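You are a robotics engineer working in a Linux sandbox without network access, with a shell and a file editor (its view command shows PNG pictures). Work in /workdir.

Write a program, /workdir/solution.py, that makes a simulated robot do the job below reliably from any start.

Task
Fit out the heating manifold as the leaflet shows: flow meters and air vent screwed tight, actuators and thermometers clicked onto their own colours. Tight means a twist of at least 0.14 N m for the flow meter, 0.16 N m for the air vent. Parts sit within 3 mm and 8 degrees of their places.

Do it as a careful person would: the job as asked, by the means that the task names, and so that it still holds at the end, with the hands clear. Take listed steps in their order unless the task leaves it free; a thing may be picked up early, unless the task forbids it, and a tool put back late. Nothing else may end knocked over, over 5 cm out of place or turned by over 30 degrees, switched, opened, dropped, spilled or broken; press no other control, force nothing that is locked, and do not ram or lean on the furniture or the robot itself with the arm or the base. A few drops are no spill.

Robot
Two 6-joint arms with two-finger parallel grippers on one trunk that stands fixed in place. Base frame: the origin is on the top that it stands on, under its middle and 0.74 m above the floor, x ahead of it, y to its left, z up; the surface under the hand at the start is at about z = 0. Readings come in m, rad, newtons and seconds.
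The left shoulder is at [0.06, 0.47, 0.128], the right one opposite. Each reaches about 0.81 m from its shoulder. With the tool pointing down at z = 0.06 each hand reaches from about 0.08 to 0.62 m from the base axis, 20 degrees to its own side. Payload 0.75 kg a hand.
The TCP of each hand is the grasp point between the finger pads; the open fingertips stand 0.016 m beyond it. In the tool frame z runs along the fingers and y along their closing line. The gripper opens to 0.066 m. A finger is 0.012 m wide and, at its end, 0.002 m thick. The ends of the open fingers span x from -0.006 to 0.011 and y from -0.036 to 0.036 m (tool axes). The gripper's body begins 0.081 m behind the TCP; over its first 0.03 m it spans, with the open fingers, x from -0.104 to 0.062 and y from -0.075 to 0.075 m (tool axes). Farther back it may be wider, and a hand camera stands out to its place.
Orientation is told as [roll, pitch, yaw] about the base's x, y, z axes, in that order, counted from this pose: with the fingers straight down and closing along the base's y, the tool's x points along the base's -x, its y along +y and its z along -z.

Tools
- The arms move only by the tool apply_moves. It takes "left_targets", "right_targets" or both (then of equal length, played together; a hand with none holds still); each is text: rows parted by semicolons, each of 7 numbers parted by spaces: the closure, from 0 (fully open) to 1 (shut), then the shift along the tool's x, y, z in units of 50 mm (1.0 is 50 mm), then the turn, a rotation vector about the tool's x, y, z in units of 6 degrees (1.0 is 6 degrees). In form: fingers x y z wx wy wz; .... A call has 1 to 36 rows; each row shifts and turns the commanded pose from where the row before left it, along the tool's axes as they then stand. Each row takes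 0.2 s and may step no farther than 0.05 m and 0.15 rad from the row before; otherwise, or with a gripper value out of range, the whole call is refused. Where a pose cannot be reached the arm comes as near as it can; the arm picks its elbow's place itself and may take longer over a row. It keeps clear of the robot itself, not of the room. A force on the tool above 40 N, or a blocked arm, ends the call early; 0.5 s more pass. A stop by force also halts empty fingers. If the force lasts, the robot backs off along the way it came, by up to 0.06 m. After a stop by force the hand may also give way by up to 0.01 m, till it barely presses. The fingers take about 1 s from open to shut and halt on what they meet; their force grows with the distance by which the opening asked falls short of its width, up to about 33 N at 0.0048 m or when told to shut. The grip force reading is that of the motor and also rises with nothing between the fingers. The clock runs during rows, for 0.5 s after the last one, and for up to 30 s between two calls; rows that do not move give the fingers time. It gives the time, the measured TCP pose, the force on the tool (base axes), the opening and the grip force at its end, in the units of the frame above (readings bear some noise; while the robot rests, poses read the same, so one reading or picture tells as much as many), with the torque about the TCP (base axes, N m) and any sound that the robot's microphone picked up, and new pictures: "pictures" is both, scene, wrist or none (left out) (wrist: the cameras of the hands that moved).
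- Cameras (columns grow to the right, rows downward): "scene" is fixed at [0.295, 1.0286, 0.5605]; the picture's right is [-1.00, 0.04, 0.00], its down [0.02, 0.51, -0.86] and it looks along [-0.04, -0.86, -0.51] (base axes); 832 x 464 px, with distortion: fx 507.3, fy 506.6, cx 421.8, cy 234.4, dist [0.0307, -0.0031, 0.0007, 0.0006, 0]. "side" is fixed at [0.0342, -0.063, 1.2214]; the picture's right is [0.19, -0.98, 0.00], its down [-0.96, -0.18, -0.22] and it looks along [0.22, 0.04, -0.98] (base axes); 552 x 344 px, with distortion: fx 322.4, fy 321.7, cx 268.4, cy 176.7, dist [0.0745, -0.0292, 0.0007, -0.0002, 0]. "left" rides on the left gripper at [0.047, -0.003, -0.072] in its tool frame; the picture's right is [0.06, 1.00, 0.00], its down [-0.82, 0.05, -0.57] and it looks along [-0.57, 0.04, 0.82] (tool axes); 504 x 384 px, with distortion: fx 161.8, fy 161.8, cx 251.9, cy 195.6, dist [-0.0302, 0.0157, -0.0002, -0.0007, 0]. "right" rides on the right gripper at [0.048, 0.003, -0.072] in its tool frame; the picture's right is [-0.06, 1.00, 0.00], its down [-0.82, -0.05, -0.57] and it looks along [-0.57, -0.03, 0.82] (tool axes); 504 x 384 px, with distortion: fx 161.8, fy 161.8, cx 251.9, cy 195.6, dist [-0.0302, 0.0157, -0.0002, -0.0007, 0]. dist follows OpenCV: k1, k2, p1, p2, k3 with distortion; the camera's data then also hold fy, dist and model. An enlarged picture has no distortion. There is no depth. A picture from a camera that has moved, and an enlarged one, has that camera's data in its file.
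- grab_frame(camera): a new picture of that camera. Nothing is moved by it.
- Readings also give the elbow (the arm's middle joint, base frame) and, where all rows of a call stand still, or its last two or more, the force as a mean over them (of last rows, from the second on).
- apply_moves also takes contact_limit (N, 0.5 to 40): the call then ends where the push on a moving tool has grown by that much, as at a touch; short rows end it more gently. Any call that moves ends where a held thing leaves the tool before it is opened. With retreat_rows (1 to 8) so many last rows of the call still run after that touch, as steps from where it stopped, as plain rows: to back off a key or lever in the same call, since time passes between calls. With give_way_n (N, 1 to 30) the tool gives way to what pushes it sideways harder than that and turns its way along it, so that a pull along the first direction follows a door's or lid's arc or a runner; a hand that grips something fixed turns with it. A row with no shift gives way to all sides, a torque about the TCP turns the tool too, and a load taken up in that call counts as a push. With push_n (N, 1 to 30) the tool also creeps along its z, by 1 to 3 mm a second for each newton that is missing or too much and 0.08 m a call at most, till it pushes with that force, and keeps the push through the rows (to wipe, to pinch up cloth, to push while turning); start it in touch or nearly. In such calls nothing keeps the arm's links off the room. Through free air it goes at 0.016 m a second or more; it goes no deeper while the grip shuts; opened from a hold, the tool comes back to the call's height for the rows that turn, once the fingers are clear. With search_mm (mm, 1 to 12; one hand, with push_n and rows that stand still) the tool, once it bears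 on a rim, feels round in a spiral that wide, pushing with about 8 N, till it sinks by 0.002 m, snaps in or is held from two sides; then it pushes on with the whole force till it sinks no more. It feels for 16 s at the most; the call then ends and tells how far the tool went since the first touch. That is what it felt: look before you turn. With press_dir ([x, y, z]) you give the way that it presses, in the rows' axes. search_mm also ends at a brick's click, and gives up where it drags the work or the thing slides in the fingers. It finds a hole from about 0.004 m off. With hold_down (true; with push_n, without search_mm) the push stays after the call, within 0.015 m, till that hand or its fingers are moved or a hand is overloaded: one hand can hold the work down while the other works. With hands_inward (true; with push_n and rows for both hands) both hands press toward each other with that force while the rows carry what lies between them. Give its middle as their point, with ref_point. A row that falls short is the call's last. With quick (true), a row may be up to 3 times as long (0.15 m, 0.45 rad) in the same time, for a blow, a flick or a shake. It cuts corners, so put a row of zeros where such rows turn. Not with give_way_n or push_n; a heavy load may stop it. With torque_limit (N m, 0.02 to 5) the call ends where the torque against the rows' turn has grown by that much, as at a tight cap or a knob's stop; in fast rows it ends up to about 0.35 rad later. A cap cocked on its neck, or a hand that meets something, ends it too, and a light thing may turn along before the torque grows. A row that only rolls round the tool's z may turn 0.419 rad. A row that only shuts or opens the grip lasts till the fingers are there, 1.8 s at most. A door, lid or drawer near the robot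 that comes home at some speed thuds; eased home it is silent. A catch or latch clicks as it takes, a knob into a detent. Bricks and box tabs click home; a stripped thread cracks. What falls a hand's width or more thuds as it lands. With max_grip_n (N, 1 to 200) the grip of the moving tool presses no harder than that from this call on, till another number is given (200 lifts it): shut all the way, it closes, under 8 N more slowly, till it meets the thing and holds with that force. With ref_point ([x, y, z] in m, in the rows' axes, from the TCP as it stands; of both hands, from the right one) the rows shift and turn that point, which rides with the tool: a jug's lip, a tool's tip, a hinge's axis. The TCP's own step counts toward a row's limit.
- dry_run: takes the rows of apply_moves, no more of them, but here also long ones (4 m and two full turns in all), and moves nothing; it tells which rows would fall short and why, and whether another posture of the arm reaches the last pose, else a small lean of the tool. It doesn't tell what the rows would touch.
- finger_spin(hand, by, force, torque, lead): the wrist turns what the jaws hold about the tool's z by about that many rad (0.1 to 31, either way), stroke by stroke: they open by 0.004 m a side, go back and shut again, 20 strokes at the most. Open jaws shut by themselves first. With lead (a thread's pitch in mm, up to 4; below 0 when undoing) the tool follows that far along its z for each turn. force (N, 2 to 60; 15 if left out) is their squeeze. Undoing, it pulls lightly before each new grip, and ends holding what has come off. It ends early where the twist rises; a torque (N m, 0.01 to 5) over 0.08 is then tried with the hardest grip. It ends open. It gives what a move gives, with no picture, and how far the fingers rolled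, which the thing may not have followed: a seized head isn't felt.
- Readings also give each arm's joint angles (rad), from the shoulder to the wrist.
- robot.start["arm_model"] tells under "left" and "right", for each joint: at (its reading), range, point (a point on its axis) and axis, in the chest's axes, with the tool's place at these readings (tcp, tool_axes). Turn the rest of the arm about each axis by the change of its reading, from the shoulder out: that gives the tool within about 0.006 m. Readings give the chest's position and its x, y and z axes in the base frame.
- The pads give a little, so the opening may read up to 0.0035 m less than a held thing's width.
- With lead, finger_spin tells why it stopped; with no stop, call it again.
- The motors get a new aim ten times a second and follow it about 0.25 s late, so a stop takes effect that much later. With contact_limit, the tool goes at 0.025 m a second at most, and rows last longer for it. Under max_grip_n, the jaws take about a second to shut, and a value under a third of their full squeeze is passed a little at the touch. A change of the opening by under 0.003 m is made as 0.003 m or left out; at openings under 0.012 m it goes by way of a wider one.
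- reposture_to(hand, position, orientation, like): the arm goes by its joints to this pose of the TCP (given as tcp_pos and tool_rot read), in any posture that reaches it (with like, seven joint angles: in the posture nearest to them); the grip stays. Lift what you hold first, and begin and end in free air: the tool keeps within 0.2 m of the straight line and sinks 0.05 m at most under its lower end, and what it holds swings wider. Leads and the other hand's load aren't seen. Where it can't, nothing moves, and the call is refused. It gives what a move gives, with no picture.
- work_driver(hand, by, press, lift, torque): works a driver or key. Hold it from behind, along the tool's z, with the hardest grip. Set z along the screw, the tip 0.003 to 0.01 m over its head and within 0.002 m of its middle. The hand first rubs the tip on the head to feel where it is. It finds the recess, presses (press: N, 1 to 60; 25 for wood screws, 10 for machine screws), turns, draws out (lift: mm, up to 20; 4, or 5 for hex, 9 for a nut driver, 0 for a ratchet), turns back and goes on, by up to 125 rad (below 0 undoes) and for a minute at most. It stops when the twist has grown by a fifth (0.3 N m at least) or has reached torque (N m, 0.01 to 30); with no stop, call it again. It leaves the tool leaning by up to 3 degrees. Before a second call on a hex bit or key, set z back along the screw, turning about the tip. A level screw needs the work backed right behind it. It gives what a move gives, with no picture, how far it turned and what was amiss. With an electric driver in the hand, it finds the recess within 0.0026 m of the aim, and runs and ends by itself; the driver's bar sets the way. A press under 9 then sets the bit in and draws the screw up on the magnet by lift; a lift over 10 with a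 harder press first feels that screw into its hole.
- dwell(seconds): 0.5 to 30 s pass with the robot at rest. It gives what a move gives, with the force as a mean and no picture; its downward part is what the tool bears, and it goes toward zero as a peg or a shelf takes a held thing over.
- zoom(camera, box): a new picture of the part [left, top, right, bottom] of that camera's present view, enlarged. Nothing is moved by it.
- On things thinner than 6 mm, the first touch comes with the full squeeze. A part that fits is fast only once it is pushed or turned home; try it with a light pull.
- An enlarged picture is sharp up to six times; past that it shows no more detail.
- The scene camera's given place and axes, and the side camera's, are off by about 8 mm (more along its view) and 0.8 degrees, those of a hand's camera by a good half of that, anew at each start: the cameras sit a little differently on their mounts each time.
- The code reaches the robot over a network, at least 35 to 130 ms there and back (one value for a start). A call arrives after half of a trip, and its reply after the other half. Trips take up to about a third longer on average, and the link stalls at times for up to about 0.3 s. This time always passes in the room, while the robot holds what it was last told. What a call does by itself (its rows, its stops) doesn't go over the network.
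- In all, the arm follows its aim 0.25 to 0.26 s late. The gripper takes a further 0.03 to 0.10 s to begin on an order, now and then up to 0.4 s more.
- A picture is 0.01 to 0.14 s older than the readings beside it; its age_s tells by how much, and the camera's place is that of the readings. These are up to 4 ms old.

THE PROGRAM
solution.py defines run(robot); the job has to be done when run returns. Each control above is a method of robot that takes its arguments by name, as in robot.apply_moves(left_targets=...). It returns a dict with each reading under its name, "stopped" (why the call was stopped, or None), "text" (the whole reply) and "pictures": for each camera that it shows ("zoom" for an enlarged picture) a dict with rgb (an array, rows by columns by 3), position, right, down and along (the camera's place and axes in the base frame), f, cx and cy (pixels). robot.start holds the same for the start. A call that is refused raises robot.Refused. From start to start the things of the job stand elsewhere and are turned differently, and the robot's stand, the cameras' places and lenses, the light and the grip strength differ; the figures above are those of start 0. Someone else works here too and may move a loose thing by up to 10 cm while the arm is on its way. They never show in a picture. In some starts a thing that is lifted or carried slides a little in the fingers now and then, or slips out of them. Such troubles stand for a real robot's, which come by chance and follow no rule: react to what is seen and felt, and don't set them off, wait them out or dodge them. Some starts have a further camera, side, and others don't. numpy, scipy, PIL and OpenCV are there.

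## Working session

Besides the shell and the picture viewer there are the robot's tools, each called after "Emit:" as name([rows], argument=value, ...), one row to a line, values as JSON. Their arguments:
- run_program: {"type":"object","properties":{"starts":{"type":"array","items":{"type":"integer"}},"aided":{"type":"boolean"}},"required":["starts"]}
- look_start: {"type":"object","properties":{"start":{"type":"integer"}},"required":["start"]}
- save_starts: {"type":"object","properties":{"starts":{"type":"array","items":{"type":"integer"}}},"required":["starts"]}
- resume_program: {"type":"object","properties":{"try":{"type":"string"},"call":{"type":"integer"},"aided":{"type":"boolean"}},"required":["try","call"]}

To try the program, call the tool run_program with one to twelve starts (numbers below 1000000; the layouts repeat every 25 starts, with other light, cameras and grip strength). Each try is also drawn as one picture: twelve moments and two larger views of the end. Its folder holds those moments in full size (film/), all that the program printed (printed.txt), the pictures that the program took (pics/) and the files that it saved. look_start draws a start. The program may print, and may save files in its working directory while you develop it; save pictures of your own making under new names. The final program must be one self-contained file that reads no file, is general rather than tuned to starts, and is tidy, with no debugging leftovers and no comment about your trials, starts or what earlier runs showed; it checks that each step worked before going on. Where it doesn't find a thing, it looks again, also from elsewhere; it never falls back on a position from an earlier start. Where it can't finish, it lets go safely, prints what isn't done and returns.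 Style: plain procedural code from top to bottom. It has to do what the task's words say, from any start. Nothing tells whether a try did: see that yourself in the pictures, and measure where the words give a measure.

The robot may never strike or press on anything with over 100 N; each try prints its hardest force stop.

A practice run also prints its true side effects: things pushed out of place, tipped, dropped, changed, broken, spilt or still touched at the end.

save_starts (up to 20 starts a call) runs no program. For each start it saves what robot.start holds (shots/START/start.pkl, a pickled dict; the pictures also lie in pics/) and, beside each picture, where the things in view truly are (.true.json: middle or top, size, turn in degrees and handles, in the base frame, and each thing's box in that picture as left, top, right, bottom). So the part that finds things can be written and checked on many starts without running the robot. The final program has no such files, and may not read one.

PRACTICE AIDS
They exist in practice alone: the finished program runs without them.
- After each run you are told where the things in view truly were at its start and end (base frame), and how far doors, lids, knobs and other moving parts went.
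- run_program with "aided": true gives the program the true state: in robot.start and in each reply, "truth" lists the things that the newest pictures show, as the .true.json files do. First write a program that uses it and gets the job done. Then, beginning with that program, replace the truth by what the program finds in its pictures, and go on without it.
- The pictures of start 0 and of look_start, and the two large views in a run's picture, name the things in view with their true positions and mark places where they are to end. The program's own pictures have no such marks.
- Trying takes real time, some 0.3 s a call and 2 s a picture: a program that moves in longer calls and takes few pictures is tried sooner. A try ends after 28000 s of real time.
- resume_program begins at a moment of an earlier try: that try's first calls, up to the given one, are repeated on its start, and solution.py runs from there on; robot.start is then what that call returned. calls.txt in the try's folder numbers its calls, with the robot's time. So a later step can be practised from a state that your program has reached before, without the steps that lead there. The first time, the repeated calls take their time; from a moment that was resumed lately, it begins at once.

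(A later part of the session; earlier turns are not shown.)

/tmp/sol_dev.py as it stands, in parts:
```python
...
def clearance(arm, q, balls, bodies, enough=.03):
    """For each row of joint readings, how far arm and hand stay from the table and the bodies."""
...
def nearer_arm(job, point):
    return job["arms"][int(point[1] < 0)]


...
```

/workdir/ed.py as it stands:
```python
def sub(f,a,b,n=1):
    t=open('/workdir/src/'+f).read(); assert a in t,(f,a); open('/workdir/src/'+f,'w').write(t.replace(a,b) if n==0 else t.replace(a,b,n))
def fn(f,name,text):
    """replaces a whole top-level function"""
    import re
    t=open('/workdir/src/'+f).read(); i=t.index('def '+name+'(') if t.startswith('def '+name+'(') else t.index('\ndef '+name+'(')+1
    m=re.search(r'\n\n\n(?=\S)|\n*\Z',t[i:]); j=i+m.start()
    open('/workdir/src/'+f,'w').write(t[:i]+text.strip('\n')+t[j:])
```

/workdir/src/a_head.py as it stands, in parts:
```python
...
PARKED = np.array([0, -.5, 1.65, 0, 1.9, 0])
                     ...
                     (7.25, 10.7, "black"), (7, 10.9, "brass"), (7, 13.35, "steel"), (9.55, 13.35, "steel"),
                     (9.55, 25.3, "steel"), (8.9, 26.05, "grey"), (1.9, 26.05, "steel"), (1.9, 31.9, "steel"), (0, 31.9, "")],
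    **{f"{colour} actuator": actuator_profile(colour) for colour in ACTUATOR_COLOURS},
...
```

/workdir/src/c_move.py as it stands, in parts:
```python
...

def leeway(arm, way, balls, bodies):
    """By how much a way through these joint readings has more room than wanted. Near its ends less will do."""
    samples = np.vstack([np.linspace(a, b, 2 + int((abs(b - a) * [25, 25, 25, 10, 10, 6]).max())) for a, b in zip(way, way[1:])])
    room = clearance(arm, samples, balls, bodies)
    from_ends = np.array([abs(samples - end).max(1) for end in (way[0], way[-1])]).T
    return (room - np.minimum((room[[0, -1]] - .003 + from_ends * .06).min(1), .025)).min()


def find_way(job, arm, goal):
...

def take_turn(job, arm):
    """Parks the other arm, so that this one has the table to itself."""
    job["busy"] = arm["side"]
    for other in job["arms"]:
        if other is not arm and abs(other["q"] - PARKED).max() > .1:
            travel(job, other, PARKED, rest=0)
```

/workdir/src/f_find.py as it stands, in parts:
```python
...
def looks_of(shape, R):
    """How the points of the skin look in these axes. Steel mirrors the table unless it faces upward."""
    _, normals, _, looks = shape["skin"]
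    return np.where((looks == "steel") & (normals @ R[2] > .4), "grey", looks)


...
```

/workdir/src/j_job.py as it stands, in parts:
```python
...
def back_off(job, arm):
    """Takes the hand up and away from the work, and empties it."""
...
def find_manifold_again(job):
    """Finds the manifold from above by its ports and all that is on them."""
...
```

```bash
cd /workdir && cat src/g_plan.py src/h_handle.py
```

```text
# ---------------------------------------------------------------- choosing grasps

PICK_RISE = .055
SPARE_GAP = .014


def as_grasp(held):
    """The held part with its own axes, given in the tool's."""
    axis = unit(held["axis"] * [1, 0, 1])
    return dict(held, R=np.column_stack([np.cross([0, 1, 0], axis), [0, 1, 0], axis]))


def make_grasps(name):
    """The ways in which the part can lie between the fingers, each as the part in tool axes.

    It is a drawback if the hand camera sees the part end on: its lean is then hard to measure, and it hides its place.
    """
    grasps = []
    for width, height, merit in HOLDS[name.split()[-1]]:
        width, height = width / 1000, height / 1000
        fingers = finger_points(width, np.linspace(.0155, -.05, 14)).reshape(-1, 3)
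        for depth, angle in zip(*grid([.011, .005, -.001], np.radians(np.arange(-142.5, 143, 7.5)))):
            axis = np.array([np.sin(angle), 0, -np.cos(angle)])
            grasp = solid(name, [.002, 0, depth] - axis * height, axis)
            wider = [body for body in drums_of([grasp]) if body["half"][0] > width / 2 + .002]
            if name == "valve insert":
                wider.append(drum(grasp["foot"], axis, .014, -.003, .01))
            if all(distance_to(body, fingers).min() > .002 for body in wider):
                end_on = np.exp(-(angle_between(axis, HAND_CAMERA - middle(grasp)) / .33) ** 2)
                grasps.append(dict(as_grasp(grasp), width=width,
                                   merit=merit - 30 * max(depth - .005, 0) - .25 * min(abs(angle), 1.6) - .8 * end_on))
    return grasps


GRASPS = {name: make_grasps(name) for name in KIT}


def pose_for(held, goal, R):
    """The tool's pose, with axes near R, that brings what it holds to the goal."""
    axis = R @ held["axis"]
    R = turn(unit(np.cross(axis, goal["axis"])) * angle_between(axis, goal["axis"])) @ R
    return goal["foot"] - R @ held["foot"], R


def ways_to_hold(arm, part, rise, bodies, grasps, wanted=None):
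    """For each grasp the best joint readings to hold the part as it lies, with room above; scores from 0 to 2, or below 0."""
    index, azimuth = grid(np.arange(len(grasps)) if wanted is None else np.flatnonzero(wanted), np.arange(24) * np.pi / 12)
    R = frame_of(part["axis"]) @ about(2, azimuth) @ back(np.array([grasp["R"] for grasp in grasps]))[index]
    index, R = index[R[:, 2, 2] < -.4], R[R[:, 2, 2] < -.4]
    p = part["foot"] - apply(R, np.array([grasp["foot"] for grasp in grasps])[index])
    q = np.array([joints_for(arm, p + UP * rise * share, R) for share in (0, .4, 1)])
    margin = joint_margin(q).min(0)
    room = np.where(margin > .02, .02, -1)
    widths = np.array([grasp["width"] for grasp in grasps])[index]
    for width in set(widths):
        for level in q:
            some = (widths == width) & (room > .004)
            if some.any():
                room[some] = np.minimum(room[some], clearance(arm, level[some], hand_balls(width + SPARE_GAP), bodies, .02))
    scores = np.where(room > .004, np.sqrt(np.clip((room - .004) / .012, 0, 1)) + np.sqrt(np.clip(margin / .25, 0, 1)), -1)
    for shunned in arm["shunned"]:
        scores = np.where(scores > 0, scores * (1 - .8 * np.exp(-(norm(q[0] - shunned) / .4) ** 2)), -1)
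    best, joints = np.full(len(grasps), -1.), np.zeros((len(grasps), 6))
    for k in np.argsort(scores - .04 * abs(np.nan_to_num(q[0][:, [3, 5]])).sum(1)):
        if scores[k] > 0:
            best[index[k]], joints[index[k]] = scores[k], q[0, k]
    return best, joints


def ways_to_pick(job, arm, part, wanted=None, but=None):
    """As ways_to_hold, for a pick. The more often a part was found hemmed in, the closer the fingers may come to other things."""
    slack = .003 * np.clip(part.get("hemmed in", 0) - 1, 0, 3)
    bodies = [dict(body, slack=body.get("slack", 0) + slack) for body in obstacles(job, [but or part])]
    return ways_to_hold(arm, part, PICK_RISE, bodies, GRASPS[part["name"]], wanted)


def bodies_round(job, goal):
    """The obstacles near a place on the manifold. The fingers may come close to what the part is set on."""
    return [dict(body, slack=.004 * (norm((body["centre"] - goal["foot"])[:2]) < .006)) for body in obstacles(job)]


def ways_to_mount(job, arm, goal, grasps, wanted=None):
    return ways_to_hold(arm, goal, MOUNTS[kind_of(goal)]["clear"] + .02, bodies_round(job, goal), grasps, wanted)


def best_pair(name, first, second):
    """The best grasp that suits two places: its score, the grasp, and the joint readings at both."""
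    worth = np.minimum(first[0], second[0]) + .3 * (first[0] + second[0]) + [grasp["merit"] for grasp in GRASPS[name]]
    k = np.where((first[0] > 0) & (second[0] > 0), worth, -9).argmax()
    return (worth[k] if min(first[0][k], second[0][k]) > 0 else -9), GRASPS[name][k], first[1][k], second[1][k]


def staging_places(job, part, giver, taker, lean):
    """Free places on the table where the part could be laid down between two grasps, the likeliest first."""
    spots = SEARCH_SPOTS[(SEARCH_SPOTS[:, 0] > .07) & (abs(SEARCH_SPOTS[:, 1]) < .5)]
    room = np.min([distance_to(body, spots) for body in obstacles(job, [part])], 0) - SHAPES[part["name"]]["high"] / 2
    reach = np.max([abs(norm(spots - SHOULDERS[arm["side"]]) - .38) for arm in (giver, taker)], 0)
    worth = np.where(room > .02, np.minimum(room, .06) - .5 * reach - .03 * norm(spots - middle(part)), -9)
    worth -= .3 * np.maximum(.2 - norm(spots), 0)
    for _ in range(5):
        spot = spots[worth.argmax()]
        if worth.max() < -8:
            return
        worth[norm(spots - spot) < .06] = -9
        homeward = SHOULDERS[taker["side"]] - spot
        for swing in (0, .6, -.6, 1.2, -1.2) if lean else (0,):
            yield resting(part["name"], lean, np.arctan2(homeward[1], homeward[0]) + swing, spot)


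def plan_staging(job, picks, mounts, lean, worth_now):
    """Plans to lay a part down at this lean for a better grasp, till one is good enough. A place that leads nowhere yet is a last resort."""
    plans = []
    for part, giver, pick in sorted(picks, key=lambda entry: -entry[2][0].max())[:3]:
        for taker in sorted(job["arms"], key=lambda arm: -mounts[arm["side"]][0].max()):
            mount = mounts[taker["side"]]
            for place in staging_places(job, part, giver, taker, lean) if min(pick[0].max(), mount[0].max()) > 0 else ():
                if max([worth_now] + [plan[0] for plan in plans]) > 1.3:
                    return plans
                worth, *way = best_pair(part["name"], pick, ways_to_pick(job, giver, place, pick[0] > 0, part))
                if worth > -9:
                    onward = best_pair(part["name"], ways_to_pick(job, taker, place, mount[0] > 0, part), mount)[0]
                    plans.append((min(worth + .5, max(onward, .1 * worth - 3)) - .7, giver, part, place, *way))
    return plans


def plan_carry(job, parts, goal):
    """Chooses one of the parts, an arm and a grasp to bring it to the goal, or else to a better place on the table."""
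    name, plans = goal["name"], []
    mounts = {arm["side"]: ways_to_mount(job, arm, goal, GRASPS[name]) for arm in job["arms"]}
    picks = [(part, arm, ways_to_pick(job, arm, part)) for part in parts for arm in job["arms"]]
    for part, arm, pick in picks:
        worth, *way = best_pair(name, pick, mounts[arm["side"]])
        plans.append((worth - .4 * part.get("failures", 0) - max(.9 - part.get("trust", 1), 0), arm, part, goal, *way))
    note("plan", name, np.array([plan[0] for plan in plans]), "mount", np.array([m[0].max() for m in mounts.values()]), "pick", np.array([p[2][0].max() for p in picks]))  #dbg
    for lean in np.radians(RESTS[kind_of(goal)]):
        plans += plan_staging(job, picks, mounts, lean, max(plan[0] for plan in plans))
        if max(plan[0] for plan in plans) > -2.5:
            break
    worth, *plan = max(plans, key=lambda plan: plan[0])
    if worth < -5:
        return None
    note("   ->", worth, plan[0]["side"], middle(plan[1]) * 1000, "staging" if plan[2] is not goal else "direct", plan[3]["width"], plan[3]["foot"] * 1000, np.degrees(np.arctan2(plan[3]["axis"][0], -plan[3]["axis"][2])), plan[2]["axis"], plan[2]["foot"] * 1000)  #dbg
    return plan


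def plan_drag(job, arm, part):
    """Plans to straddle the back of a lying part with the fingertips and draw it along the table to where it can be gripped.

    Returns its worth, the part in tool axes, the joint readings, and the shift.
    """
    width, height = np.divide(HOLDS[kind_of(part)][0][:2], 1000)
    tilt, lean, facing = grid(np.arange(-3, 4) * .13, np.arange(-2, 3) * .25, [0, np.pi])
    R = about(2, np.arctan2(part["axis"][1], part["axis"][0])) @ about(0, tilt) @ about(1, lean) @ TOOL_DOWN @ about(2, facing)
    p = part["foot"] + part["axis"] * height - R @ (FINGERTIP + [.003, 0, .36 * width])
    bodies = [dict(body, slack=.004 * any(body is rack for rack in job["racks"].values())) for body in obstacles(job, [part])]
    options = []
    for length, heading in zip(*grid([.03, .055, .08, .12], np.arange(48) * np.pi / 24)):
        way = np.linspace(0, length, 9)[:, None] * about(2, heading)[:, 0]
        free = np.min([distance_to(body, hull_of(part) + way[:, None]) for body in bodies], (0, 2))
        if free.min() < min(free[0], .005) - .002 or free[-1] < .008:
            continue
        q = joints_for(arm, p + np.vstack([way, way[[0, -1]] + UP * PICK_RISE])[:, None], R)
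        room = np.where(joint_margin(q).min(0) > .05, .012, -1)
        for level in q:
            if (room > .003).any():
                room[room > .003] = np.minimum(room[room > .003], clearance(arm, level[room > .003], hand_balls(.7 * width), bodies, .012))
        k = np.where(room > .003, room - .005 * abs(tilt) - .002 * abs(lean), -1).argmax()
        if room[k] > .003:
            options.append((min(free[-1], .03) + 3 * room[k] - .1 * length, k, q[0, k], way[-1]))
    plans = [(-1,)]
    for worth, k, q, shift in sorted(options, key=lambda option: -option[0])[:6]:
        score = ways_to_pick(job, arm, moved(part, shift, np.eye(3)), but=part)[0].max()
        plans.append((score + 20 * worth * (score > 0), dict(seen_from(part, p[k], R[k]), width=.7 * width - SPARE_GAP), q, shift))
    return max(plans, key=lambda plan: plan[0])


# ---------------------------------------------------------------- picking and laying down

def settle(arm, held, goal, aside, above, tries):
    """Brings the foot of what the tool holds to the goal, correcting for what the joints' friction leaves.

    It tries again while the foot is farther aside or above than this, or too low.
    """
    p, R = pose_for(held, goal, tool_pose(arm)[1])
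    for _ in range(tries):
        reply = slide(arm, p, R, rest=1, pace=.5)
        miss = miss_of(arm, held, goal)
        note("  settle", miss * 1000)  #dbg
        if reply["stopped"] or (miss[2] > .003 and reply[arm["side"] + "_contact_force"][2] > 25):
            arm["shunned"].append(arm["q"])
            raise Trouble("the hand has met something")
        if norm(miss[:2]) < aside and -max(.001, above / 2) < miss[2] < above:
            return
    if tries > 1 and norm(miss) > .008:
        arm["shunned"].append(joints_for(arm, p, R))
        raise Trouble("the hand does not get to its place")


def miss_of(arm, held, goal):
    return moved(held, *tool_pose(arm))["foot"] - goal["foot"]


def push_in(arm, held, goal, depth, stride, forces, limit=36):
    """Pushes what the tool holds down toward the goal till it is this near or clicks.

    The next of the forces, each a push and a sideways shake, is only used while it sticks, and only
    if the force reading is going to stay under the limit.
    """
    R, slack, level = tool_pose(arm)[1], arm["aim"] - arm["q"], 0
    slack[1] = JOINT_PLAY[1]
    slack = np.clip(slack, -JOINT_PLAY, JOINT_PLAY)
    miss = miss_of(arm, held, goal)
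    while miss[2] > depth and level < len(forces):
        q = joints_for(arm, *pose_for(held, raised(goal, max(miss[2] - stride, 0)), R)) + slack
        if np.isnan(q).any():
            raise Trouble("the place is out of reach")
        force, shake = forces[level]
        angles = np.arange(6) * 2.6 + level
        sideways = np.column_stack([np.cos(angles), np.sin(angles), 0 * angles])[:6 * (shake > 0)] * shake
        reply = press(arm, q, held["foot"], np.vstack([sideways, np.zeros(3)]) - UP * force)
        before, miss = miss, miss_of(arm, held, goal)
        note("  push", force, shake, st(arm, goal, held))  #dbg
        level += before[2] - miss[2] < .0015
        coming = reply[arm["side"] + "_contact_force"][2] + forces[min(level, len(forces) - 1)][0] - force
        if reply["stopped"] or clicked(reply) or coming > limit:
            break
    return miss


def come_close(job, arm, part, grasp, q):
    """Looks at the part once more from just above, and lowers the open fingers toward it."""
    planned, (p, R) = dict(part), tool_pose(arm, q)
    take_turn(job, arm)
    arm["closure"] = closure_for(grasp["width"] + SPARE_GAP)
    job["scene"] = middle(part)
    travel(job, arm, joints_for(arm, p + UP * PICK_RISE, R))
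    failures = part.get("failures", 0)
    part.update(trust=0, failures=failures + 1)
    if "port" in part:
        inspect(job, arm, part)
    else:
        note_parts(job, look(arm, middle(part), .075), middle(part), .12, part)
        if part["trust"] < .8 - .1 * failures:
            arm["shunned"].append(q)
            raise Trouble("the part is not seen where it was")
    poses = np.array([q, joints_for(arm, *pose_for(grasp, part, R))])
    before, now = clearance(arm, poses, hand_balls(grasp["width"] + SPARE_GAP), obstacles(job, [part]))
    if (part["name"] != planned["name"] or norm(middle(part) - middle(planned)) > .008
            or angle_between(part["axis"], planned["axis"]) > .12 or not now > min(before, .004) - .003):
        part["failures"] = failures + .3
        arm["shunned"] += [q] * (failures > 0)
        raise Trouble("the part does not lie as it was thought to")
    settle(arm, grasp, raised(part, .022), .002, .01, 1)


def drag(job, arm, part, grasp, q, shift):
    """Draws a lying part along the table under the fingertips, and looks where it has come to lie."""
    come_close(job, arm, part, grasp, q)
    settle(arm, grasp, raised(part, .005), .0015, .003, 3)
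    push_in(arm, grasp, raised(part, -.004), .0005, .002, [(2, 0)])
    p, R = tool_pose(arm)
    follow(arm, line_to(arm, p + shift - UP * .003, R, joints_for(arm, p - UP * .003, R)), pace=.2)
    note("  dragged", (tool_pose(arm)[0] - p) * 1000, shift * 1000, arm["reply"][arm["side"] + "_contact_force"])  #dbg
    part.update({"foot": part["foot"] + (tool_pose(arm)[0] - p) * [1, 1, 0], "failures": 0, "hemmed in": 0})
    ease(arm)
    slide(arm, tool_pose(arm)[0] + UP * PICK_RISE, R, pace=.4)
    note_parts(job, look(arm, middle(part), .075), middle(part), .12, part)


def pick(job, arm, part, grasp, q):
    """Grips the part and lifts it."""
    come_close(job, arm, part, grasp, q)
    settle(arm, grasp, part, .0015, .002, 3)
    set_fingers(arm, 0)
    held = seen_from(part, *tool_pose(arm))
    note("  gripped", arm["gap"] * 1000, arm["reply"][arm["side"] + "_gripper_force"], held["foot"] * 1000, held["axis"], grasp["foot"] * 1000)  #dbg
    arm["held"] = dict(solid(part["name"], held["foot"] * [1, 0, 1], unit(held["axis"] * [1, 0, 1])), width=grasp["width"])
    forget(job, part)
    if not has_grip(arm):
        arm["shunned"].append(q)
        arm["held"] = None
        raise Trouble("the fingers do not find the part")
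    p, R = tool_pose(arm, q)
    slide(arm, p + UP * PICK_RISE, R, pace=.5, rest=1)
    check_grip(arm)


def has_grip(arm):
    return -.0036 < arm["gap"] - arm["held"]["width"] < .004


def check_grip(arm):
    if not has_grip(arm):
        raise Trouble("the part is not in the fingers as it should be")


def measure_held(arm, view):
    """Finds how the part lies in the fingers, searching wider if it has slid or swung."""
    p, R = tool_pose(arm)
    pad, expected = p + R @ [.002, 0, .006], moved(arm["held"], p, R)
    best = dict(things=[expected], merit=-1, roughly=0)
    for slips, swings in [([0], [0]), ([-.006, .006], [0]), (np.arange(-3, 4) * .004, np.arange(-4, 5) * .2),
                          ([-.006, -.003, .003, .006], [-.1, 0, .1])]:
        held = best["things"][0] if len(swings) == 3 else expected
        for slip, swing in zip(*grid(slips, swings)):
            spin = turn(R[:, 1] * swing)
            found = dict(things=[moved(held, pad - spin @ (pad - held["axis"] * slip), spin)])
            for reach in (.002, .0007):
                found = fit(view, found["things"], pad, [.003, .001, .003, .03, .1, .03], reach, axes=R, rounds=5)
            change = .3 * angle_between(found["things"][0]["axis"], expected["axis"]) + 5 * norm(middle(found["things"][0]) - middle(expected))
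            best = max(best, dict(found, merit=found["quality"] - change), key=lambda found: found["merit"])
        if best["merit"] > .62:
            break
    held = seen_from(best["things"][0], p, R)
    note("  held", best["quality"], best["roughly"], best.get("points"), (held["foot"] - arm["held"]["foot"]) * 1000, np.degrees(np.cross(arm["held"]["axis"], held["axis"])))  #dbg
    if best["roughly"] > .5:
        arm["held"] = held
    return best["roughly"] > .5


def hover(job, arm, place, q, rise):
    """Carries the part to just over a place and measures it there. Returns the picture of both.

    If the part has shifted in the fingers, the hand's way of holding it there is chosen anew.
    """
    for _ in range(3):
        goal = joints_for(arm, *pose_for(arm["held"], raised(place, rise), tool_pose(arm, q)[1]))
        travel(job, arm, goal)
        check_grip(arm)
        before = arm["held"]
        view = look(arm, np.vstack([hull_of(moved(before, *tool_pose(arm))), hull_of(raised(place, rise / 4))]), .012)
        if not measure_held(arm, view):
            raise Trouble("the part is not seen in the fingers")
        if norm(arm["held"]["foot"] - before["foot"]) < .004 and angle_between(arm["held"]["axis"], before["axis"]) < .1:
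            return view
        scores, joints = ways_to_hold(arm, place, rise, bodies_round(job, place), [as_grasp(arm["held"])])
        if scores[0] < 0:
            break
        q = joints[0]
    raise Trouble("the part has shifted too far in the fingers")


def let_go(job, arm, part, rise):
    """Opens the fingers, notes the part as left there, and lifts the hand off it."""
    ease(arm)
    p, R = tool_pose(arm)
    set_fingers(arm, arm["held"]["width"] + SPARE_GAP)
    arm["held"] = None
    job["parts"] += [part] if part else []
    slide(arm, p + UP * rise, R, pace=.4, rest=0)


def lay_down(job, arm, place, q):
    """Sets the held part on the table."""
    hover(job, arm, place, q, .035)
    settle(arm, arm["held"], raised(place, .005), .002, .004, 2)
    push_in(arm, arm["held"], raised(place, -.003), .0005, .002, [(2, 0)])
    let_go(job, arm, dict(place, detail=0), PICK_RISE)


def put_back(job, arm):
    """Sets the held part on a free spot of the table as it happens to be held, and lets go of it."""
    held = moved(arm["held"], *tool_pose(arm))
    for lean in np.radians([*RESTS[kind_of(held)], 0, 45]):
        for place in staging_places(job, held, arm, arm, lean):
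            scores, joints = ways_to_hold(arm, place, .04, obstacles(job), [as_grasp(arm["held"])])
            if scores[0] > 0:
                travel(job, arm, joints_for(arm, *pose_for(arm["held"], raised(place, .04), tool_pose(arm, joints[0])[1])))
                push_in(arm, arm["held"], raised(place, -.02), .0005, .005, [(2, 0)])
                job["scene"] = middle(place)
                return let_go(job, arm, None, PICK_RISE)
    raise Trouble("no place to put the part back")
```

```bash
cd /workdir && cat src/i_mount.py src/j_job.py
```

```text
# ---------------------------------------------------------------- mounting

NEARBY = sorted(np.column_stack(grid(*[np.arange(-2, 3) * .003] * 2, [0])), key=norm)


def home_of(job, name, port):
    """Where the part stands when it is home on this port."""
    kind = name.split()[-1]
    level = MOUNTS[kind]["level"]
    return dict(solid(name, ports_at(*job["manifold"])[port]["foot"] + UP * level), port=port,
                sunk=-level if kind in PLUGS else -1, crooked=False, locked=False, fast=False, presses=0)


def placed(job, name, port):
    return next((part for part in job["parts"] if part["name"] == name and part.get("port") == port), None)


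def fixtures(job, but=None):
    """The ports and the parts on them as they show: an actuator covers its seat, and a collar makes one with its meter."""
    parts = [part for part in job["parts"] if "port" in part and part is not but]
    covered = [part["port"] for part in job["parts"] if "port" in part and kind_of(part) == "actuator"]
    collared = [part["port"] for part in job["parts"] if "port" in part and kind_of(part) == "collar"]
    things = [port for k, port in enumerate(ports_at(*job["manifold"])) if k not in covered]
    for part in parts:
        if kind_of(part) == "meter" and part["port"] in collared:
            things.append(dict(part, name="collared meter"))
        elif kind_of(part) == "actuator" or part["port"] not in covered + collared:
            things.append(part)
    return things


def move_manifold(job, pivot, motion):
    """Notes that the manifold, with all that is on it, has slid on the table."""
    spin = about(2, motion[5])
    shift = pivot + motion[:3] * [1, 1, 0] - spin @ pivot
    job["manifold"] = shift + spin @ job["manifold"][0], spin @ job["manifold"][1]
    for part in job["parts"]:
        if "port" in part:
            part.update(moved(part, shift, spin))


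def sight_home(job, arm, view, name, port):
    """Where the part's home lies for this arm in this posture, going by the ports and parts round it."""
    home, part = home_of(job, name, port), placed(job, name, port)
    near = [thing for thing in fixtures(job, part) if norm((thing["foot"] - home["foot"])[:2]) < .13]
    others = [moved(arm["held"], *tool_pose(arm))] if arm["held"] else [part] if part and name != "collar" else []
    best = dict(quality=-1)
    for shift in NEARBY:
        found = fit(view, [moved(thing, shift, np.eye(3)) for thing in near], home["foot"] + shift,
                    [.002, .002, .0001, .002, .002, .006], .002, others, rounds=8)
        if found["points"] < 40 and not shift.any():
            return home
        best = max(best, dict(found, motion=found["motion"] + [*shift, 0, 0, 0]), key=lambda found: found["quality"])
        if best["roughly"] > .6:
            break
    note("  home", best["quality"], best["points"], best["roughly"], best["motion"] * 1000); show(view, best["things"] + others, "home")  #dbg
    if best["roughly"] < .48:
        job["manifold moved"] = True
        raise Trouble("the manifold is not where it was")
    if norm(best["motion"][:2]) > .002:
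        move_manifold(job, home["foot"], best["motion"])
    return dict(home, foot=home["foot"] + best["motion"][:3] * [1, 1, 0])


def set_in(job, arm, name, port, q):
    """Brings the held part over its place and taps it lightly till it has entered. Returns its home as felt.

    If the hand drifts aside as it sinks, the part has caught on the rim and swung in the fingers.
    """
    mounting, failed = MOUNTS[name.split()[-1]], []
    for _ in range(8):
        seen = sight_home(job, arm, hover(job, arm, home_of(job, name, port), q, mounting["clear"] + .02), name, port)
        offsets = np.column_stack(grid(*[np.arange(-12, 13) * .00025] * 2, [0]))
        odds = np.exp(-(norm(offsets) / .0015) ** 2) * np.prod([1 - .8 * np.exp(-(norm(offsets - miss) / .0012) ** 2) for miss in failed], 0)
        target = dict(seen, foot=seen["foot"] + offsets[odds.argmax()])
        settle(arm, arm["held"], raised(target, mounting["meets"] + .009), .001, .02, 2)
        settle(arm, arm["held"], raised(target, mounting["meets"] + .003), .0007, .02, 5)
        note("  above", st(arm, seen))  #dbg
        miss = push_in(arm, arm["held"], target, mounting["entered"] - .001, .002, [(2, 0), (4, 0), (4, 2)])
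        if mounting["entered"] < miss[2] < mounting["meets"] - .001:
            miss = push_in(arm, arm["held"], target, mounting["entered"], .002, [(6, 3)])
        check_grip(arm)
        swung = norm(miss[:2]) > .003
        if miss[2] < mounting["entered"] and not swung:
            return dict(target, foot=target["foot"] + miss * [1, 1, 0])
        failed.append(offsets[odds.argmax()] + miss * [1, 1, 0] * (.3 if swung else 1))
        q = arm["q"]
        ease(arm)
        slide(arm, *pose_for(arm["held"], raised(target, mounting["clear"] + .02), tool_pose(arm)[1]), pace=.3, rest=0)
    job["manifold moved"] = True
    raise Trouble("the part does not go in")


def mount(job, arm, name, port, q):
    """Sets the held part on its port, pushes it as far as it goes, and leaves it there."""
    kind, clicks = name.split()[-1], arm["clicks"]
    job["scene"] = home_of(job, name, port)["foot"]
    home = set_in(job, arm, name, port, q)
    if kind in SCREWED:
        push_in(arm, arm["held"], home, .0065, .002, [(4, 0), (7, 2)])
    elif kind == "collar":
        push_in(arm, arm["held"], home, .0015, .012, [(4, 0), (8, 2)])
    elif arm["clicks"] == clicks:
        push_in(arm, arm["held"], home, -.003, .004, [(8, 2), (15, 0), (22, 0)])
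    part = raised(home_of(job, name, port), max(miss_of(arm, arm["held"], home)[2], 0))
    let_go(job, arm, part, MOUNTS[kind]["clear"] + .02)
    part["locked"] = kind in CLICKED and arm["clicks"] > clicks
    if kind not in SCREWED:
        inspect(job, arm, part)


def fit_on_port(view, home, others):
    """The part as it stands on its port: upright at some height, a little aside from where it is expected, or leaning."""
    mounting, fits = MOUNTS[kind_of(home)], []
    heights = np.arange(0, mounting["clear"] + .001, .002)
    batches = [[(shift + UP * height, UP, [.001], .02) for height in heights] for shift in NEARBY[:9]]
    batches.insert(5, [(UP * .6 * mounting["meets"], about(2, heading) @ about(1, lean) @ UP, [.003, .001], .1)
                       for heading, lean in zip(*grid(np.arange(24) * np.pi / 12, [.13, .2, .27]))])
    for batch in batches:
        for shift, axis, reaches, swing in batch:
            found = dict(things=[dict(home, foot=home["foot"] + shift, axis=axis, sunk=home["sunk"] - shift[2])])
            for reach in reaches:
                spread = [reaches[0], reaches[0], .002, swing, swing, swing]
                found = fit(view, found["things"], middle(found["things"][0]), spread, reach, others, rounds=5)
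            fits.append(found)
        best = max(fits, key=lambda found: found["quality"] - .3 * angle_between(found["things"][0]["axis"], UP))
        if best["quality"] > .55:
            break
    return best


def inspect(job, arm, part, view=None):
    """Measures how the part stands on its port. Returns its home as seen from here, and its height above that."""
    kind, home = kind_of(part), home_of(job, part["name"], part["port"])
    view = view or look(arm, np.vstack([hull_of(home), hull_of(raised(part, .005))]), .03)
    home = sight_home(job, arm, view, part["name"], part["port"])
    others = [thing for thing in fixtures(job) if norm((thing["foot"] - home["foot"])[:2]) > .01]
    found = fit_on_port(view, home, others)
    miss, axis = found["things"][0]["foot"] - home["foot"], found["things"][0]["axis"]
    note("  inspect", part["name"], found["quality"], found["points"], miss * 1000, np.degrees(axis[:2]), found["roughly"]); show(view, found["things"], "inspect", others)  #dbg
    if found["quality"] < .45 or found["roughly"] < .55:
        raise Trouble(f"the {part['name']} is not seen on its port")
    crooked = angle_between(axis, UP) > .11 and not part["locked"]
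    part.update(foot=home_of(job, part["name"], part["port"])["foot"] + miss * [crooked, crooked, 1], axis=axis if crooked else UP,
                sunk=home["sunk"] - miss[2], crooked=crooked)
    if part["locked"]:
        part["fast"] = miss[2] < (.0015 if kind in SCREWED else .0025)
    else:
        part["fast"] = miss[2] < .0014 and kind not in SCREWED + CLICKED and not crooked
    return dict(home, foot=home["foot"] + miss * [1, 1, 0] * (norm(miss[:2]) > .0015)), miss[2]


def come_over(job, part, rise):
    """Brings the better placed hand over the part, as upright as it reaches.

    Returns the arm, the part in tool axes as it lies when the fingertips are on it, and the joint readings above it.
    """
    mounting, leans, options = MOUNTS[kind_of(part)], np.arange(0, .8, .02), []
    for arm in job["arms"]:
        outward = (part["foot"] - SHOULDERS[arm["side"]])[:2]
        R = about(2, np.arctan2(outward[1], outward[0])) @ about(1, -leans) @ TOOL_DOWN
        p = part["foot"] + UP * mounting["touch"] - R @ FINGERTIP
        above = joints_for(arm, p + UP * rise, R)
        low, high = joint_margin(joints_for(arm, p + UP * .005, R)) > .02, joint_margin(above) > .02
        if (low & high).any():
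            cost = norm(outward) + leans[low.argmax()] - .03 * (job["busy"] == arm["side"])
            options.append((cost, arm, seen_from(part, p[low.argmax()], R[low.argmax()]), above[(low & high).argmax()]))
    if not options:
        raise Trouble(f"the {part['name']} is out of reach from above")
    _, arm, grasp, above = min(options, key=lambda option: option[0])
    take_turn(job, arm)
    job["scene"] = part["foot"]
    arm["closure"] = closure_for(mounting["gap"])
    travel(job, arm, above)
    return arm, grasp, above


def roll(arm, angle, step=.41, **options):
    """Turns the hand about its fingers."""
    count = int(np.ceil(abs(angle) / step + 1e-6))
    return send(arm, np.tile([0, 0, 0, 0, 0, angle / count], (count, 1)), **options)


def tighten(arm, wanted):
    """Turns on in small steps till the twist stays well above the wanted one. Returns the twist that was held."""
    twists = [0]
    while len(twists) < 3 or (len(twists) < 7 and np.mean(twists[-2:]) < wanted + .1 and arm["q"][5] < JOINT_HIGH[5]):
        twists.append(roll(arm, .1 if twists[-1] < .3 else .01)[arm["side"] + "_moment"][2])
    note("  twists", np.array(twists))  #dbg
    return np.convolve(twists, [.5, .5]).max()


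def screw_tight(job, part):
    """Screws the part down stroke by stroke, till it stands at home and resists with enough twist."""
    mounting, wanted = MOUNTS[kind_of(part)], TIGHT[kind_of(part)]
    arm, grasp, above = come_over(job, part, SHAPES[part["name"]]["high"] - mounting["touch"] + .012)
    home, height = inspect(job, arm, part)
    if part["crooked"]:
        return
    settle(arm, grasp, raised(home, height + .004), .002, .01, 2)
    for stroke in range(8):
        roll(arm, -2.7 - arm["q"][5])
        settle(arm, grasp, raised(home, height + .001), .0013, .0025, 4)
        arm["closure"] = 1
        send(arm, np.zeros((1, 6)))
        note("  grip", st(arm, home, grasp), arm["gap"] * 1000, arm["reply"][arm["side"] + "_gripper_force"])  #dbg
        if not -.014 < arm["gap"] - mounting["gap"] < -.006:
            raise Trouble(f"the fingers do not find the {part['name']}")
        stopped = roll(arm, 2.45 - arm["q"][5], .41 if height > .0016 else .25, torque_limit=.14)["stopped"]
        part["locked"] = bool(stopped) and tighten(arm, wanted) > wanted + (.09 if stroke < 5 else .05)
        height = max(height - THREAD_PITCH * (arm["q"][5] + 2.7) / (2 * np.pi), 0)
        astray = norm(miss_of(arm, grasp, home)[:2]) > .002
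        note("  stroke", st(arm, home, grasp), arm["gap"] * 1000, arm["q"][5], arm["reply"][arm["side"] + "_moment"][2])  #dbg
        arm["closure"] = closure_for(mounting["gap"])
        send(arm, np.zeros((1, 6)))
        if stopped or astray or stroke > 2:
            home, height = inspect(job, arm, part)
            if part["fast"]:
                break
    roll(arm, above[5] - arm["q"][5])
    slide(arm, *tool_pose(arm, above), pace=.5, rest=0)


def press_home(job, part):
    """Presses the part down with the fingertips, harder and harder, till it clicks or sinks no more."""
    arm, grasp, above = come_over(job, part, .04 if kind_of(part) == "collar" else .025)
    home, height = inspect(job, arm, part)
    if part["crooked"] or (part["fast"] and height < .0008):
        return
    clicks = arm["clicks"]
    settle(arm, grasp, raised(home, height + .012), .001, .02, 2)
    settle(arm, grasp, raised(home, height + (.009 if kind_of(part) == "insert" else .005)), .001, .01, 4)
    push_in(arm, grasp, home, -.003, .003, [(6, 0), (14, 0), (21, 0), (26, 0), (30, 0), (33, 0)][:4 + part["presses"]], 35 + 3 * part["presses"])
    ease(arm)
    slide(arm, *tool_pose(arm, above), pace=.3)
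    part["presses"] += 1
    part["locked"] |= arm["clicks"] > clicks or kind_of(part) not in CLICKED or part["presses"] > 2
    inspect(job, arm, part)


# ---------------------------------------------------------------- recovering

def back_off(job, arm):
    """Takes the hand up and away from the work, and empties it."""
    if arm["pressing"]:
        ease(arm)
    if arm["held"] and arm["gap"] < .006:
        job["scene"], arm["held"] = tool_pose(arm)[0], None
    if not arm["held"] and arm["closure"] == 1:
        set_fingers(arm, arm["gap"] + .01)
    p = tool_pose(arm)[0]
    follow(arm, [risen(arm, arm["q"], min(p[2] + rise, .19)) for rise in (.015, .03, .06, .1)], pace=.5)
    if arm["held"]:
        put_back(job, arm)


def find_manifold_again(job):
    """Finds the manifold from above by its ports and all that is on them."""
    tried = []
    for arm in job["arms"] * 2:
        centre, R = job["manifold"]
        view = view_from_above(job, arm, centre, .24, .22, tried)
        if not view:
            continue
        starts = [(centre + [x, y, 0], R) for x, y in zip(*grid(*[np.arange(-2, 3) * .01] * 2))]
        starts += [pose_of(ports) for ports in guess_ports(job, view, centre, .11, turn_of(R)[2] + np.radians(np.arange(-21, 22, 3)))]
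        fits = []
        for spot, axes in starts:
            motion = np.concatenate([(spot - centre) * [1, 1, 0], turn_of(axes @ R.T) * UP])
            things = [moved(seen_from(thing, centre, R), centre + motion[:3], turn(motion[3:]) @ R) for thing in fixtures(job)]
            found = fit(view, things, centre + motion[:3], [.008, .008, .001, .004, .004, .06], .005, rounds=7)
            fits.append((found["quality"], motion + found["motion"]))
        quality, motion = max(fits, key=lambda entry: entry[0])
        note("manifold again", quality, motion * 1000)  #dbg
        if quality > .5:
            job["manifold moved"] = False
            return move_manifold(job, centre, motion)
    raise Trouble("the manifold is not found again")


def check_port(job, name, port):
    """Looks whether a part of this name stands on the port, and notes what is so."""
    part, tried = placed(job, name, port) or home_of(job, name, port), []
    forget(job, part)
    job["parts"].append(part)
    for _ in range(2):
        arm = nearer_arm(job, part["foot"])
        view = view_from_above(job, arm, middle(part), .14, .06, tried)
        try:
            if view and inspect(job, arm, part, view) and colour_match(job, view, part)[0] > .2:
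                return
        except Trouble:
            pass
    forget(job, part)


def recover(job, name, port):
    """After a mishap, frees the hands and finds out where everything is."""
    for arm in job["arms"]:
        if arm["side"] == job["busy"]:
            back_off(job, arm)
    job["surveyed"] = not missing(job)
    if job["manifold moved"]:
        find_manifold_again(job)
    for number, rack in job["racks"].items():
        if distance_to(rack, job["scene"]) < .03:
            find_rack(job, number)
    if placed(job, name, port) or (name in missing(job) and norm((job["scene"] - home_of(job, name, port)["foot"])[:2]) < .04):
        check_port(job, name, port)
    job["surveyed"] = not missing(job)
    survey(job, job["scene"] * [1, 1, 0])
    job["surveyed"] = True


# ---------------------------------------------------------------- the job

def prepare(job):
    """Calibrates both arms and finds everything on the table."""
    for arm in job["arms"]:
        calibrate_on_manifold(job, arm)
    note(job["manifold"][0] * 1000, "rings", job["rings"].ravel())  #dbg
    find_leaflet(job)
    for number in range(len(RACKS)):
        find_rack(job, number)
    survey(job)
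    job["surveyed"] = True


def steps_of(job):
    """The leaflet's steps, with each actuator on the seat whose ring has its colour."""
    colours = linear_sum_assignment(-job["rings"])[1]
    return [(f"{ACTUATOR_COLOURS[colours[port - 4]]} actuator" if name == "actuator" else name, port) for name, port in STEPS]


def make_room(job, parts):
    """Takes a fresh look from above at parts that no grasp suits. A lying one that is still hemmed in is drawn clear."""
    for part in parts:
        part["hemmed in"] = part.get("hemmed in", 0) + 1
        for arm in job["arms"] if part["hemmed in"] > 1 and abs(part["axis"][2]) < .4 else ():
            worth, *plan = plan_drag(job, arm, part)
            note("drag", worth, plan[2:])  #dbg
            if worth > 0:
                return drag(job, arm, part, *plan)
        view = view_from_above(job, nearer_arm(job, middle(part)), middle(part), .2, .12, part.setdefault("looks", []))
        if view:
            note_parts(job, view, middle(part), .15, part)
    raise Trouble("no grasp brings it to its place")


def advance(job, name, port):
    """Does the next thing that this step needs. A part that stands crooked on its port is lifted off and set on anew."""
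    part = placed(job, name, port)
    if part and not part["crooked"]:
        return screw_tight(job, part) if kind_of(part) in SCREWED else press_home(job, part)
    parts, home = [part] if part else loose_parts(job, name), home_of(job, name, port)
    if not parts:
        raise Trouble(f"no {name} is found")
    plan = plan_carry(job, parts, home)
    if not plan:
        return make_room(job, parts)
    arm, part, place, grasp, q_pick, q_place = plan
    pick(job, arm, part, grasp, q_pick)
    if place is home:
        mount(job, arm, name, port, q_place)
    else:
        lay_down(job, arm, place, q_place)


def is_done(job, name, port):
    return bool(placed(job, name, port)) and placed(job, name, port)["fast"]


def do_step(job, name, port):
    """Works on one step till it is done, recovering from what goes wrong."""
    mishap, in_order = "it does not sit fast", True
    for arm in job["arms"]:
        arm["shunned"] = []
    for _ in range(30):
        if is_done(job, name, port):
            return
        note("=====", name, port, "t", max(arm["reply"]["time_s"] for arm in job["arms"]), "" if in_order else mishap); save_job(job, str(_D["n"]))  #dbg
        try:
            (advance if in_order else recover)(job, name, port)
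            in_order = True
        except (Trouble, job["arms"][0]["robot"].Refused) as trouble:
            mishap, in_order = trouble, False
    if not is_done(job, name, port):
        raise Trouble(f"the {name} could not be fitted: {mishap}")


def finish(job):
    """Empties the hands and parks both arms."""
    for arm in job["arms"]:
        try:
            if abs(arm["q"] - PARKED).max() > .1:
                back_off(job, arm)
                travel(job, arm, PARKED)
        except (Trouble, arm["robot"].Refused) as trouble:
            print(f"The {arm['side']} arm could not be parked: {trouble}.")


def run(robot):
    job = {"arms": [make_arm(robot, side) for side in SHOULDERS], "busy": None, "manifold": None, "manifold moved": False,
           "rings": np.zeros((4, 4)), "parts": [], "racks": {}, "surveyed": False, "scene": np.array([.3, 0, 0]),
           "wood": np.array([.23, .38, 5.1]), "leaflet": leaflet_body(np.array([.42, 0, 0]), 0, .45)}
    try:
        prepare(job)
        for name, port in steps_of(job):
            do_step(job, name, port)
    except (Trouble, robot.Refused) as trouble:
        print(f"Stopped: {trouble}.")
    finish(job)
    undone = [name for name, port in steps_of(job) if not is_done(job, name, port)]
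    print("Not done: " + ", ".join(undone) + "." if undone else "The manifold is fitted out.")
```

```bash
cd /workdir && cat > /tmp/e.py <<'EOF'
from ed import *
fn('c_move.py', 'leeway', '''def leeway(arm, way, balls, bodies):
    """By how much a way through these joint readings has more room than wanted. Near its ends less will do."""
    samples = np.vstack([np.linspace(a, b, 2 + int((abs(b - a) * [125, 125, 125, 50, 50, 30]).max())) for a, b in zip(way, way[1:])])
    from_ends = np.array([abs(samples - end).max(1) for end in (way[0], way[-1])]).T
    some = (from_ends.min(1) < .12) | (np.arange(len(samples)) % 5 == 0)
    room = clearance(arm, samples[some], balls, bodies)
    return (room - np.minimum((room[[0, -1]] - .003 + from_ends[some] * .06).min(1), .025)).min()
''')
sub('c_move.py', '''def take_turn(job, arm):''', '''def is_parked(arm):
    return abs(arm["q"] - PARKED).max() < .1


def take_turn(job, arm):''')
sub('c_move.py', '''if other is not arm and abs(other["q"] - PARKED).max() > .1:''', '''if other is not arm and not is_parked(other):''')
sub('j_job.py', '''if abs(arm["q"] - PARKED).max() > .1:''', '''if not is_parked(arm):''')
sub('i_mount.py', '''        if arm["side"] == job["busy"]:
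            back_off(job, arm)''', '''        if not is_parked(arm):
            back_off(job, arm)''')
sub('i_mount.py', '''    for _ in range(2):
        arm = nearer_arm(job, part["foot"])''', '''    for _ in range(3):
        arm = nearer_arm(job, part["foot"])''')
sub('i_mount.py', '''        except Trouble:
            pass
''', '''        except Trouble:
            if job["manifold moved"]:
                find_manifold_again(job)
''')
sub('a_head.py', '(8.9, 26.05, "grey")', '(8.9, 26.05, "steel top")')
sub('f_find.py', '''    return np.where((looks == "steel") & (normals @ R[2] > .4), "grey", looks)''',
 '''    return np.where(np.char.startswith(looks, "steel"), np.where(normals @ R[2] > .4, "grey", "steel"), looks)''')
sub('g_plan.py', '''def staging_places(job''', '''def doubt(part):
    """What speaks against choosing this part: failed picks and poor pictures."""
    return .4 * part.get("failures", 0) + max(.9 - part.get("trust", 1), 0)


def staging_places(job''')
sub('g_plan.py', '''key=lambda entry: -entry[2][0].max())[:3]''', '''key=lambda entry: doubt(entry[0]) - 3 * entry[2][0].max())[:3]''')
sub('g_plan.py', '''max(onward, .1 * worth - 3)) - .7, giver''', '''max(onward, .1 * worth - 3)) - .7 - doubt(part), giver''')
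sub('g_plan.py', '''worth - .4 * part.get("failures", 0) - max(.9 - part.get("trust", 1), 0), arm''', '''worth - doubt(part), arm''')
EOF
PYTHONPATH=. python3 /tmp/e.py && python3 dev/build.py && grep -n "steel" src/*.py | cut -c1-150 && cat rx && cat dev/x6.py && cat sm && cat lg
```

```text
Traceback (most recent call last):
  File "/tmp/e.py", line 17, in <module>
    sub('i_mount.py', '''        if arm["side"] == job["busy"]:
    ~~~^^^^^^^^^^^^^^^^^^^^^^^^^^^^^^^^^^^^^^^^^^^^^^^^^^^^^^^^
  File "/workdir/ed.py", line 2, in sub
    t=open('/workdir/src/'+f).read(); assert a in t,(f,a); open('/workdir/src/'+f,'w').write(t.replace(a,b) if n==0 else t.replace(a,b,n))
                                             ^^^^^^
AssertionError: ('i_mount.py', '        if arm["side"] == job["busy"]:\n            back_off(job, arm)')
```

```bash
cd /workdir && cat ed.py; grep -n "^def recover" src/*.py; grep -n "^def " src/i_mount.py src/j_job.py | cut -c1-60
```

```text
def sub(f,a,b,n=1):
    t=open('/workdir/src/'+f).read(); assert a in t,(f,a); open('/workdir/src/'+f,'w').write(t.replace(a,b) if n==0 else t.replace(a,b,n))
def fn(f,name,text):
    """replaces a whole top-level function"""
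    import re
    t=open('/workdir/src/'+f).read(); i=t.index('def '+name+'(') if t.startswith('def '+name+'(') else t.index('\ndef '+name+'(')+1
    m=re.search(r'\n\n\n(?=\S)|\n*\Z',t[i:]); j=i+m.start()
    open('/workdir/src/'+f,'w').write(t[:i]+text.strip('\n')+t[j:])
src/j_job.py:57:def recover(job, name, port):
src/i_mount.py:6:def home_of(job, name, port):
src/i_mount.py:14:def placed(job, name, port):
src/i_mount.py:18:def fixtures(job, but=None):
src/i_mount.py:32:def move_manifold(job, pivot, motion):
src/i_mount.py:42:def sight_home(job, arm, view, name, port)
src/i_mount.py:65:def set_in(job, arm, name, port, q):
src/i_mount.py:94:def mount(job, arm, name, port, q):
src/i_mount.py:112:def fit_on_port(view, home, others):
src/i_mount.py:132:def inspect(job, arm, part, view=None):
src/i_mount.py:153:def come_over(job, part, rise):
src/i_mount.py:178:def roll(arm, angle, step=.41, **options)
src/i_mount.py:184:def tighten(arm, wanted):
src/i_mount.py:193:def screw_tight(job, part):
src/i_mount.py:224:def press_home(job, part):
src/j_job.py:3:def back_off(job, arm):
src/j_job.py:17:def find_manifold_again(job):
src/j_job.py:41:def check_port(job, name, port):
src/j_job.py:57:def recover(job, name, port):
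src/j_job.py:77:def prepare(job):
src/j_job.py:89:def steps_of(job):
src/j_job.py:95:def make_room(job, parts):
src/j_job.py:110:def advance(job, name, port):
src/j_job.py:129:def is_done(job, name, port):
src/j_job.py:133:def do_step(job, name, port):
src/j_job.py:151:def finish(job):
src/j_job.py:162:def run(robot):
```

```bash
cd /workdir && cat > /tmp/e.py <<'EOF'
from ed import *
sub('j_job.py', '''        if arm["side"] == job["busy"]:
            back_off(job, arm)''', '''        if not is_parked(arm):
            back_off(job, arm)''')
sub('j_job.py', '''    for _ in range(2):
        arm = nearer_arm(job, part["foot"])''', '''    for _ in range(3):
        arm = nearer_arm(job, part["foot"])''')
sub('j_job.py', '''        except Trouble:
            pass
''', '''        except Trouble:
            if job["manifold moved"]:
                find_manifold_again(job)
''')
sub('a_head.py', '(8.9, 26.05, "grey")', '(8.9, 26.05, "steel top")')
sub('f_find.py', '''    return np.where((looks == "steel") & (normals @ R[2] > .4), "grey", looks)''',
 '''    return np.where(np.char.startswith(looks, "steel"), np.where(normals @ R[2] > .4, "grey", "steel"), looks)''')
sub('g_plan.py', '''def staging_places(job''', '''def doubt(part):
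    """What speaks against choosing this part: failed picks and poor pictures."""
    return .4 * part.get("failures", 0) + max(.9 - part.get("trust", 1), 0)


def staging_places(job''')
sub('g_plan.py', '''key=lambda entry: -entry[2][0].max())[:3]''', '''key=lambda entry: doubt(entry[0]) - 3 * entry[2][0].max())[:3]''')
sub('g_plan.py', '''max(onward, .1 * worth - 3)) - .7, giver''', '''max(onward, .1 * worth - 3)) - .7 - doubt(part), giver''')
sub('g_plan.py', '''worth - .4 * part.get("failures", 0) - max(.9 - part.get("trust", 1), 0), arm''', '''worth - doubt(part), arm''')
EOF
PYTHONPATH=. python3 /tmp/e.py && python3 dev/build.py && grep -n "steel" src/*.py | cut -c1-110 | grep -v a_head; cat rx dev/x6.py sm lg; grep -n "is_parked" src/*.py | cut -c1-100
```

```text
src/f_find.py:83:    return np.where(np.char.startswith(looks, "steel"), np.where(normals @ R[2] > .4, "grey",
src/f_find.py:92:    seen = (facing > 0) & (looks != "steel")
src/f_find.py:134:    weights = np.maximum((normals * unit(eye - points)).sum(1), 0) * areas * ~hidden(shape, 
#!/bin/sh
# runs a script inside the replay namespace
PYTHONPATH=/workdir/dev:$PYTHONPATH exec python3 -c "
import sys
exec(open('/workdir/dev/rp.py').read())
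sys.argv=sys.argv[1:]
exec(compile(open(sys.argv[0]).read(),sys.argv[0],'exec'))" "$@"
def run(robot):
    job = load_job(robot, '/workdir/runs/030_start6/job_791.pkl')
    job['racks'] = []
    for p in job['parts']:
        if 'port' in p: p.setdefault('crooked', False)
    steps = steps_of(job)
    back_off(job, job['arms'][1])
    for rack in RACKS: find_rack(job, *rack)
    check_port(job, *steps[16])
    for k in (16, 17, 18):
        try: do_step(job, *steps[k])
        except Trouble as t: note('FAILED', t)
    finish(job)
#!/usr/bin/env python3
# summary of runs: one token per action, mishaps spelled out
import sys,glob,re
for pat in sys.argv[1:]:
  for d in sorted(glob.glob('/workdir/runs/'+pat+'*')):
    L=open(d+'/out.txt').read().splitlines(); out=[]; last=None; cur=''
    steps=[l for l in L if '=====' in l]
    taps=sum(' above ' in l for l in L); stag=sum('staging' in l for l in L); press=sum('push 6 0' in l for l in L)
    tw=[np for np in (re.findall(r'[-\d.]+',l.split('twists')[1]) for l in L if 'twists' in l)]
    print(d.split('/')[-1], 'prep',steps[0].split(' t ')[1].split()[0] if steps else None,'acts',len(steps),'taps',taps,'staging',stag,'twists',' '.join(t[-1] for t in tw),'|',L[-1][:50])
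    for l in steps:
        m=re.match(r'(\[\d+\]) ===== (.*) t ([\d.]+) (.+)',l)
        if m: print('    ',m[1],m[2],':',m[4][:110])
    for l in L:
        if '   >' in l and 'torque grew' not in l and 'heard: snap' not in l: print('    ',re.sub(r'; the commanded.*| +>|apply_moves \{\}','',l)[:130])
#!/bin/sh
# lg RUN [from call] [to call] [width]
d=$(ls -d /workdir/runs/$1* | tail -1)
awk -v a=${2:-0} -v b=${3:-99999} '{ if (match($0,/^\[[0-9]+\]/)) n=substr($0,2,RLENGTH-2)+0; if (n>=a && n<=b) print }' $d/out.txt | grep -v -E "${X:-saved|settle}" | sed -E 's/ sd \[.*//; s/; the commanded pose.*//; s/  +/ /g; s/\[ /[/g' | cut -c1-${4:-150}
src/c_move.py:174:def is_parked(arm):
src/c_move.py:182:        if other is not arm and not is_parked(other):
src/j_job.py:61:        if not is_parked(arm):
src/j_job.py:156:            if not is_parked(arm):
```

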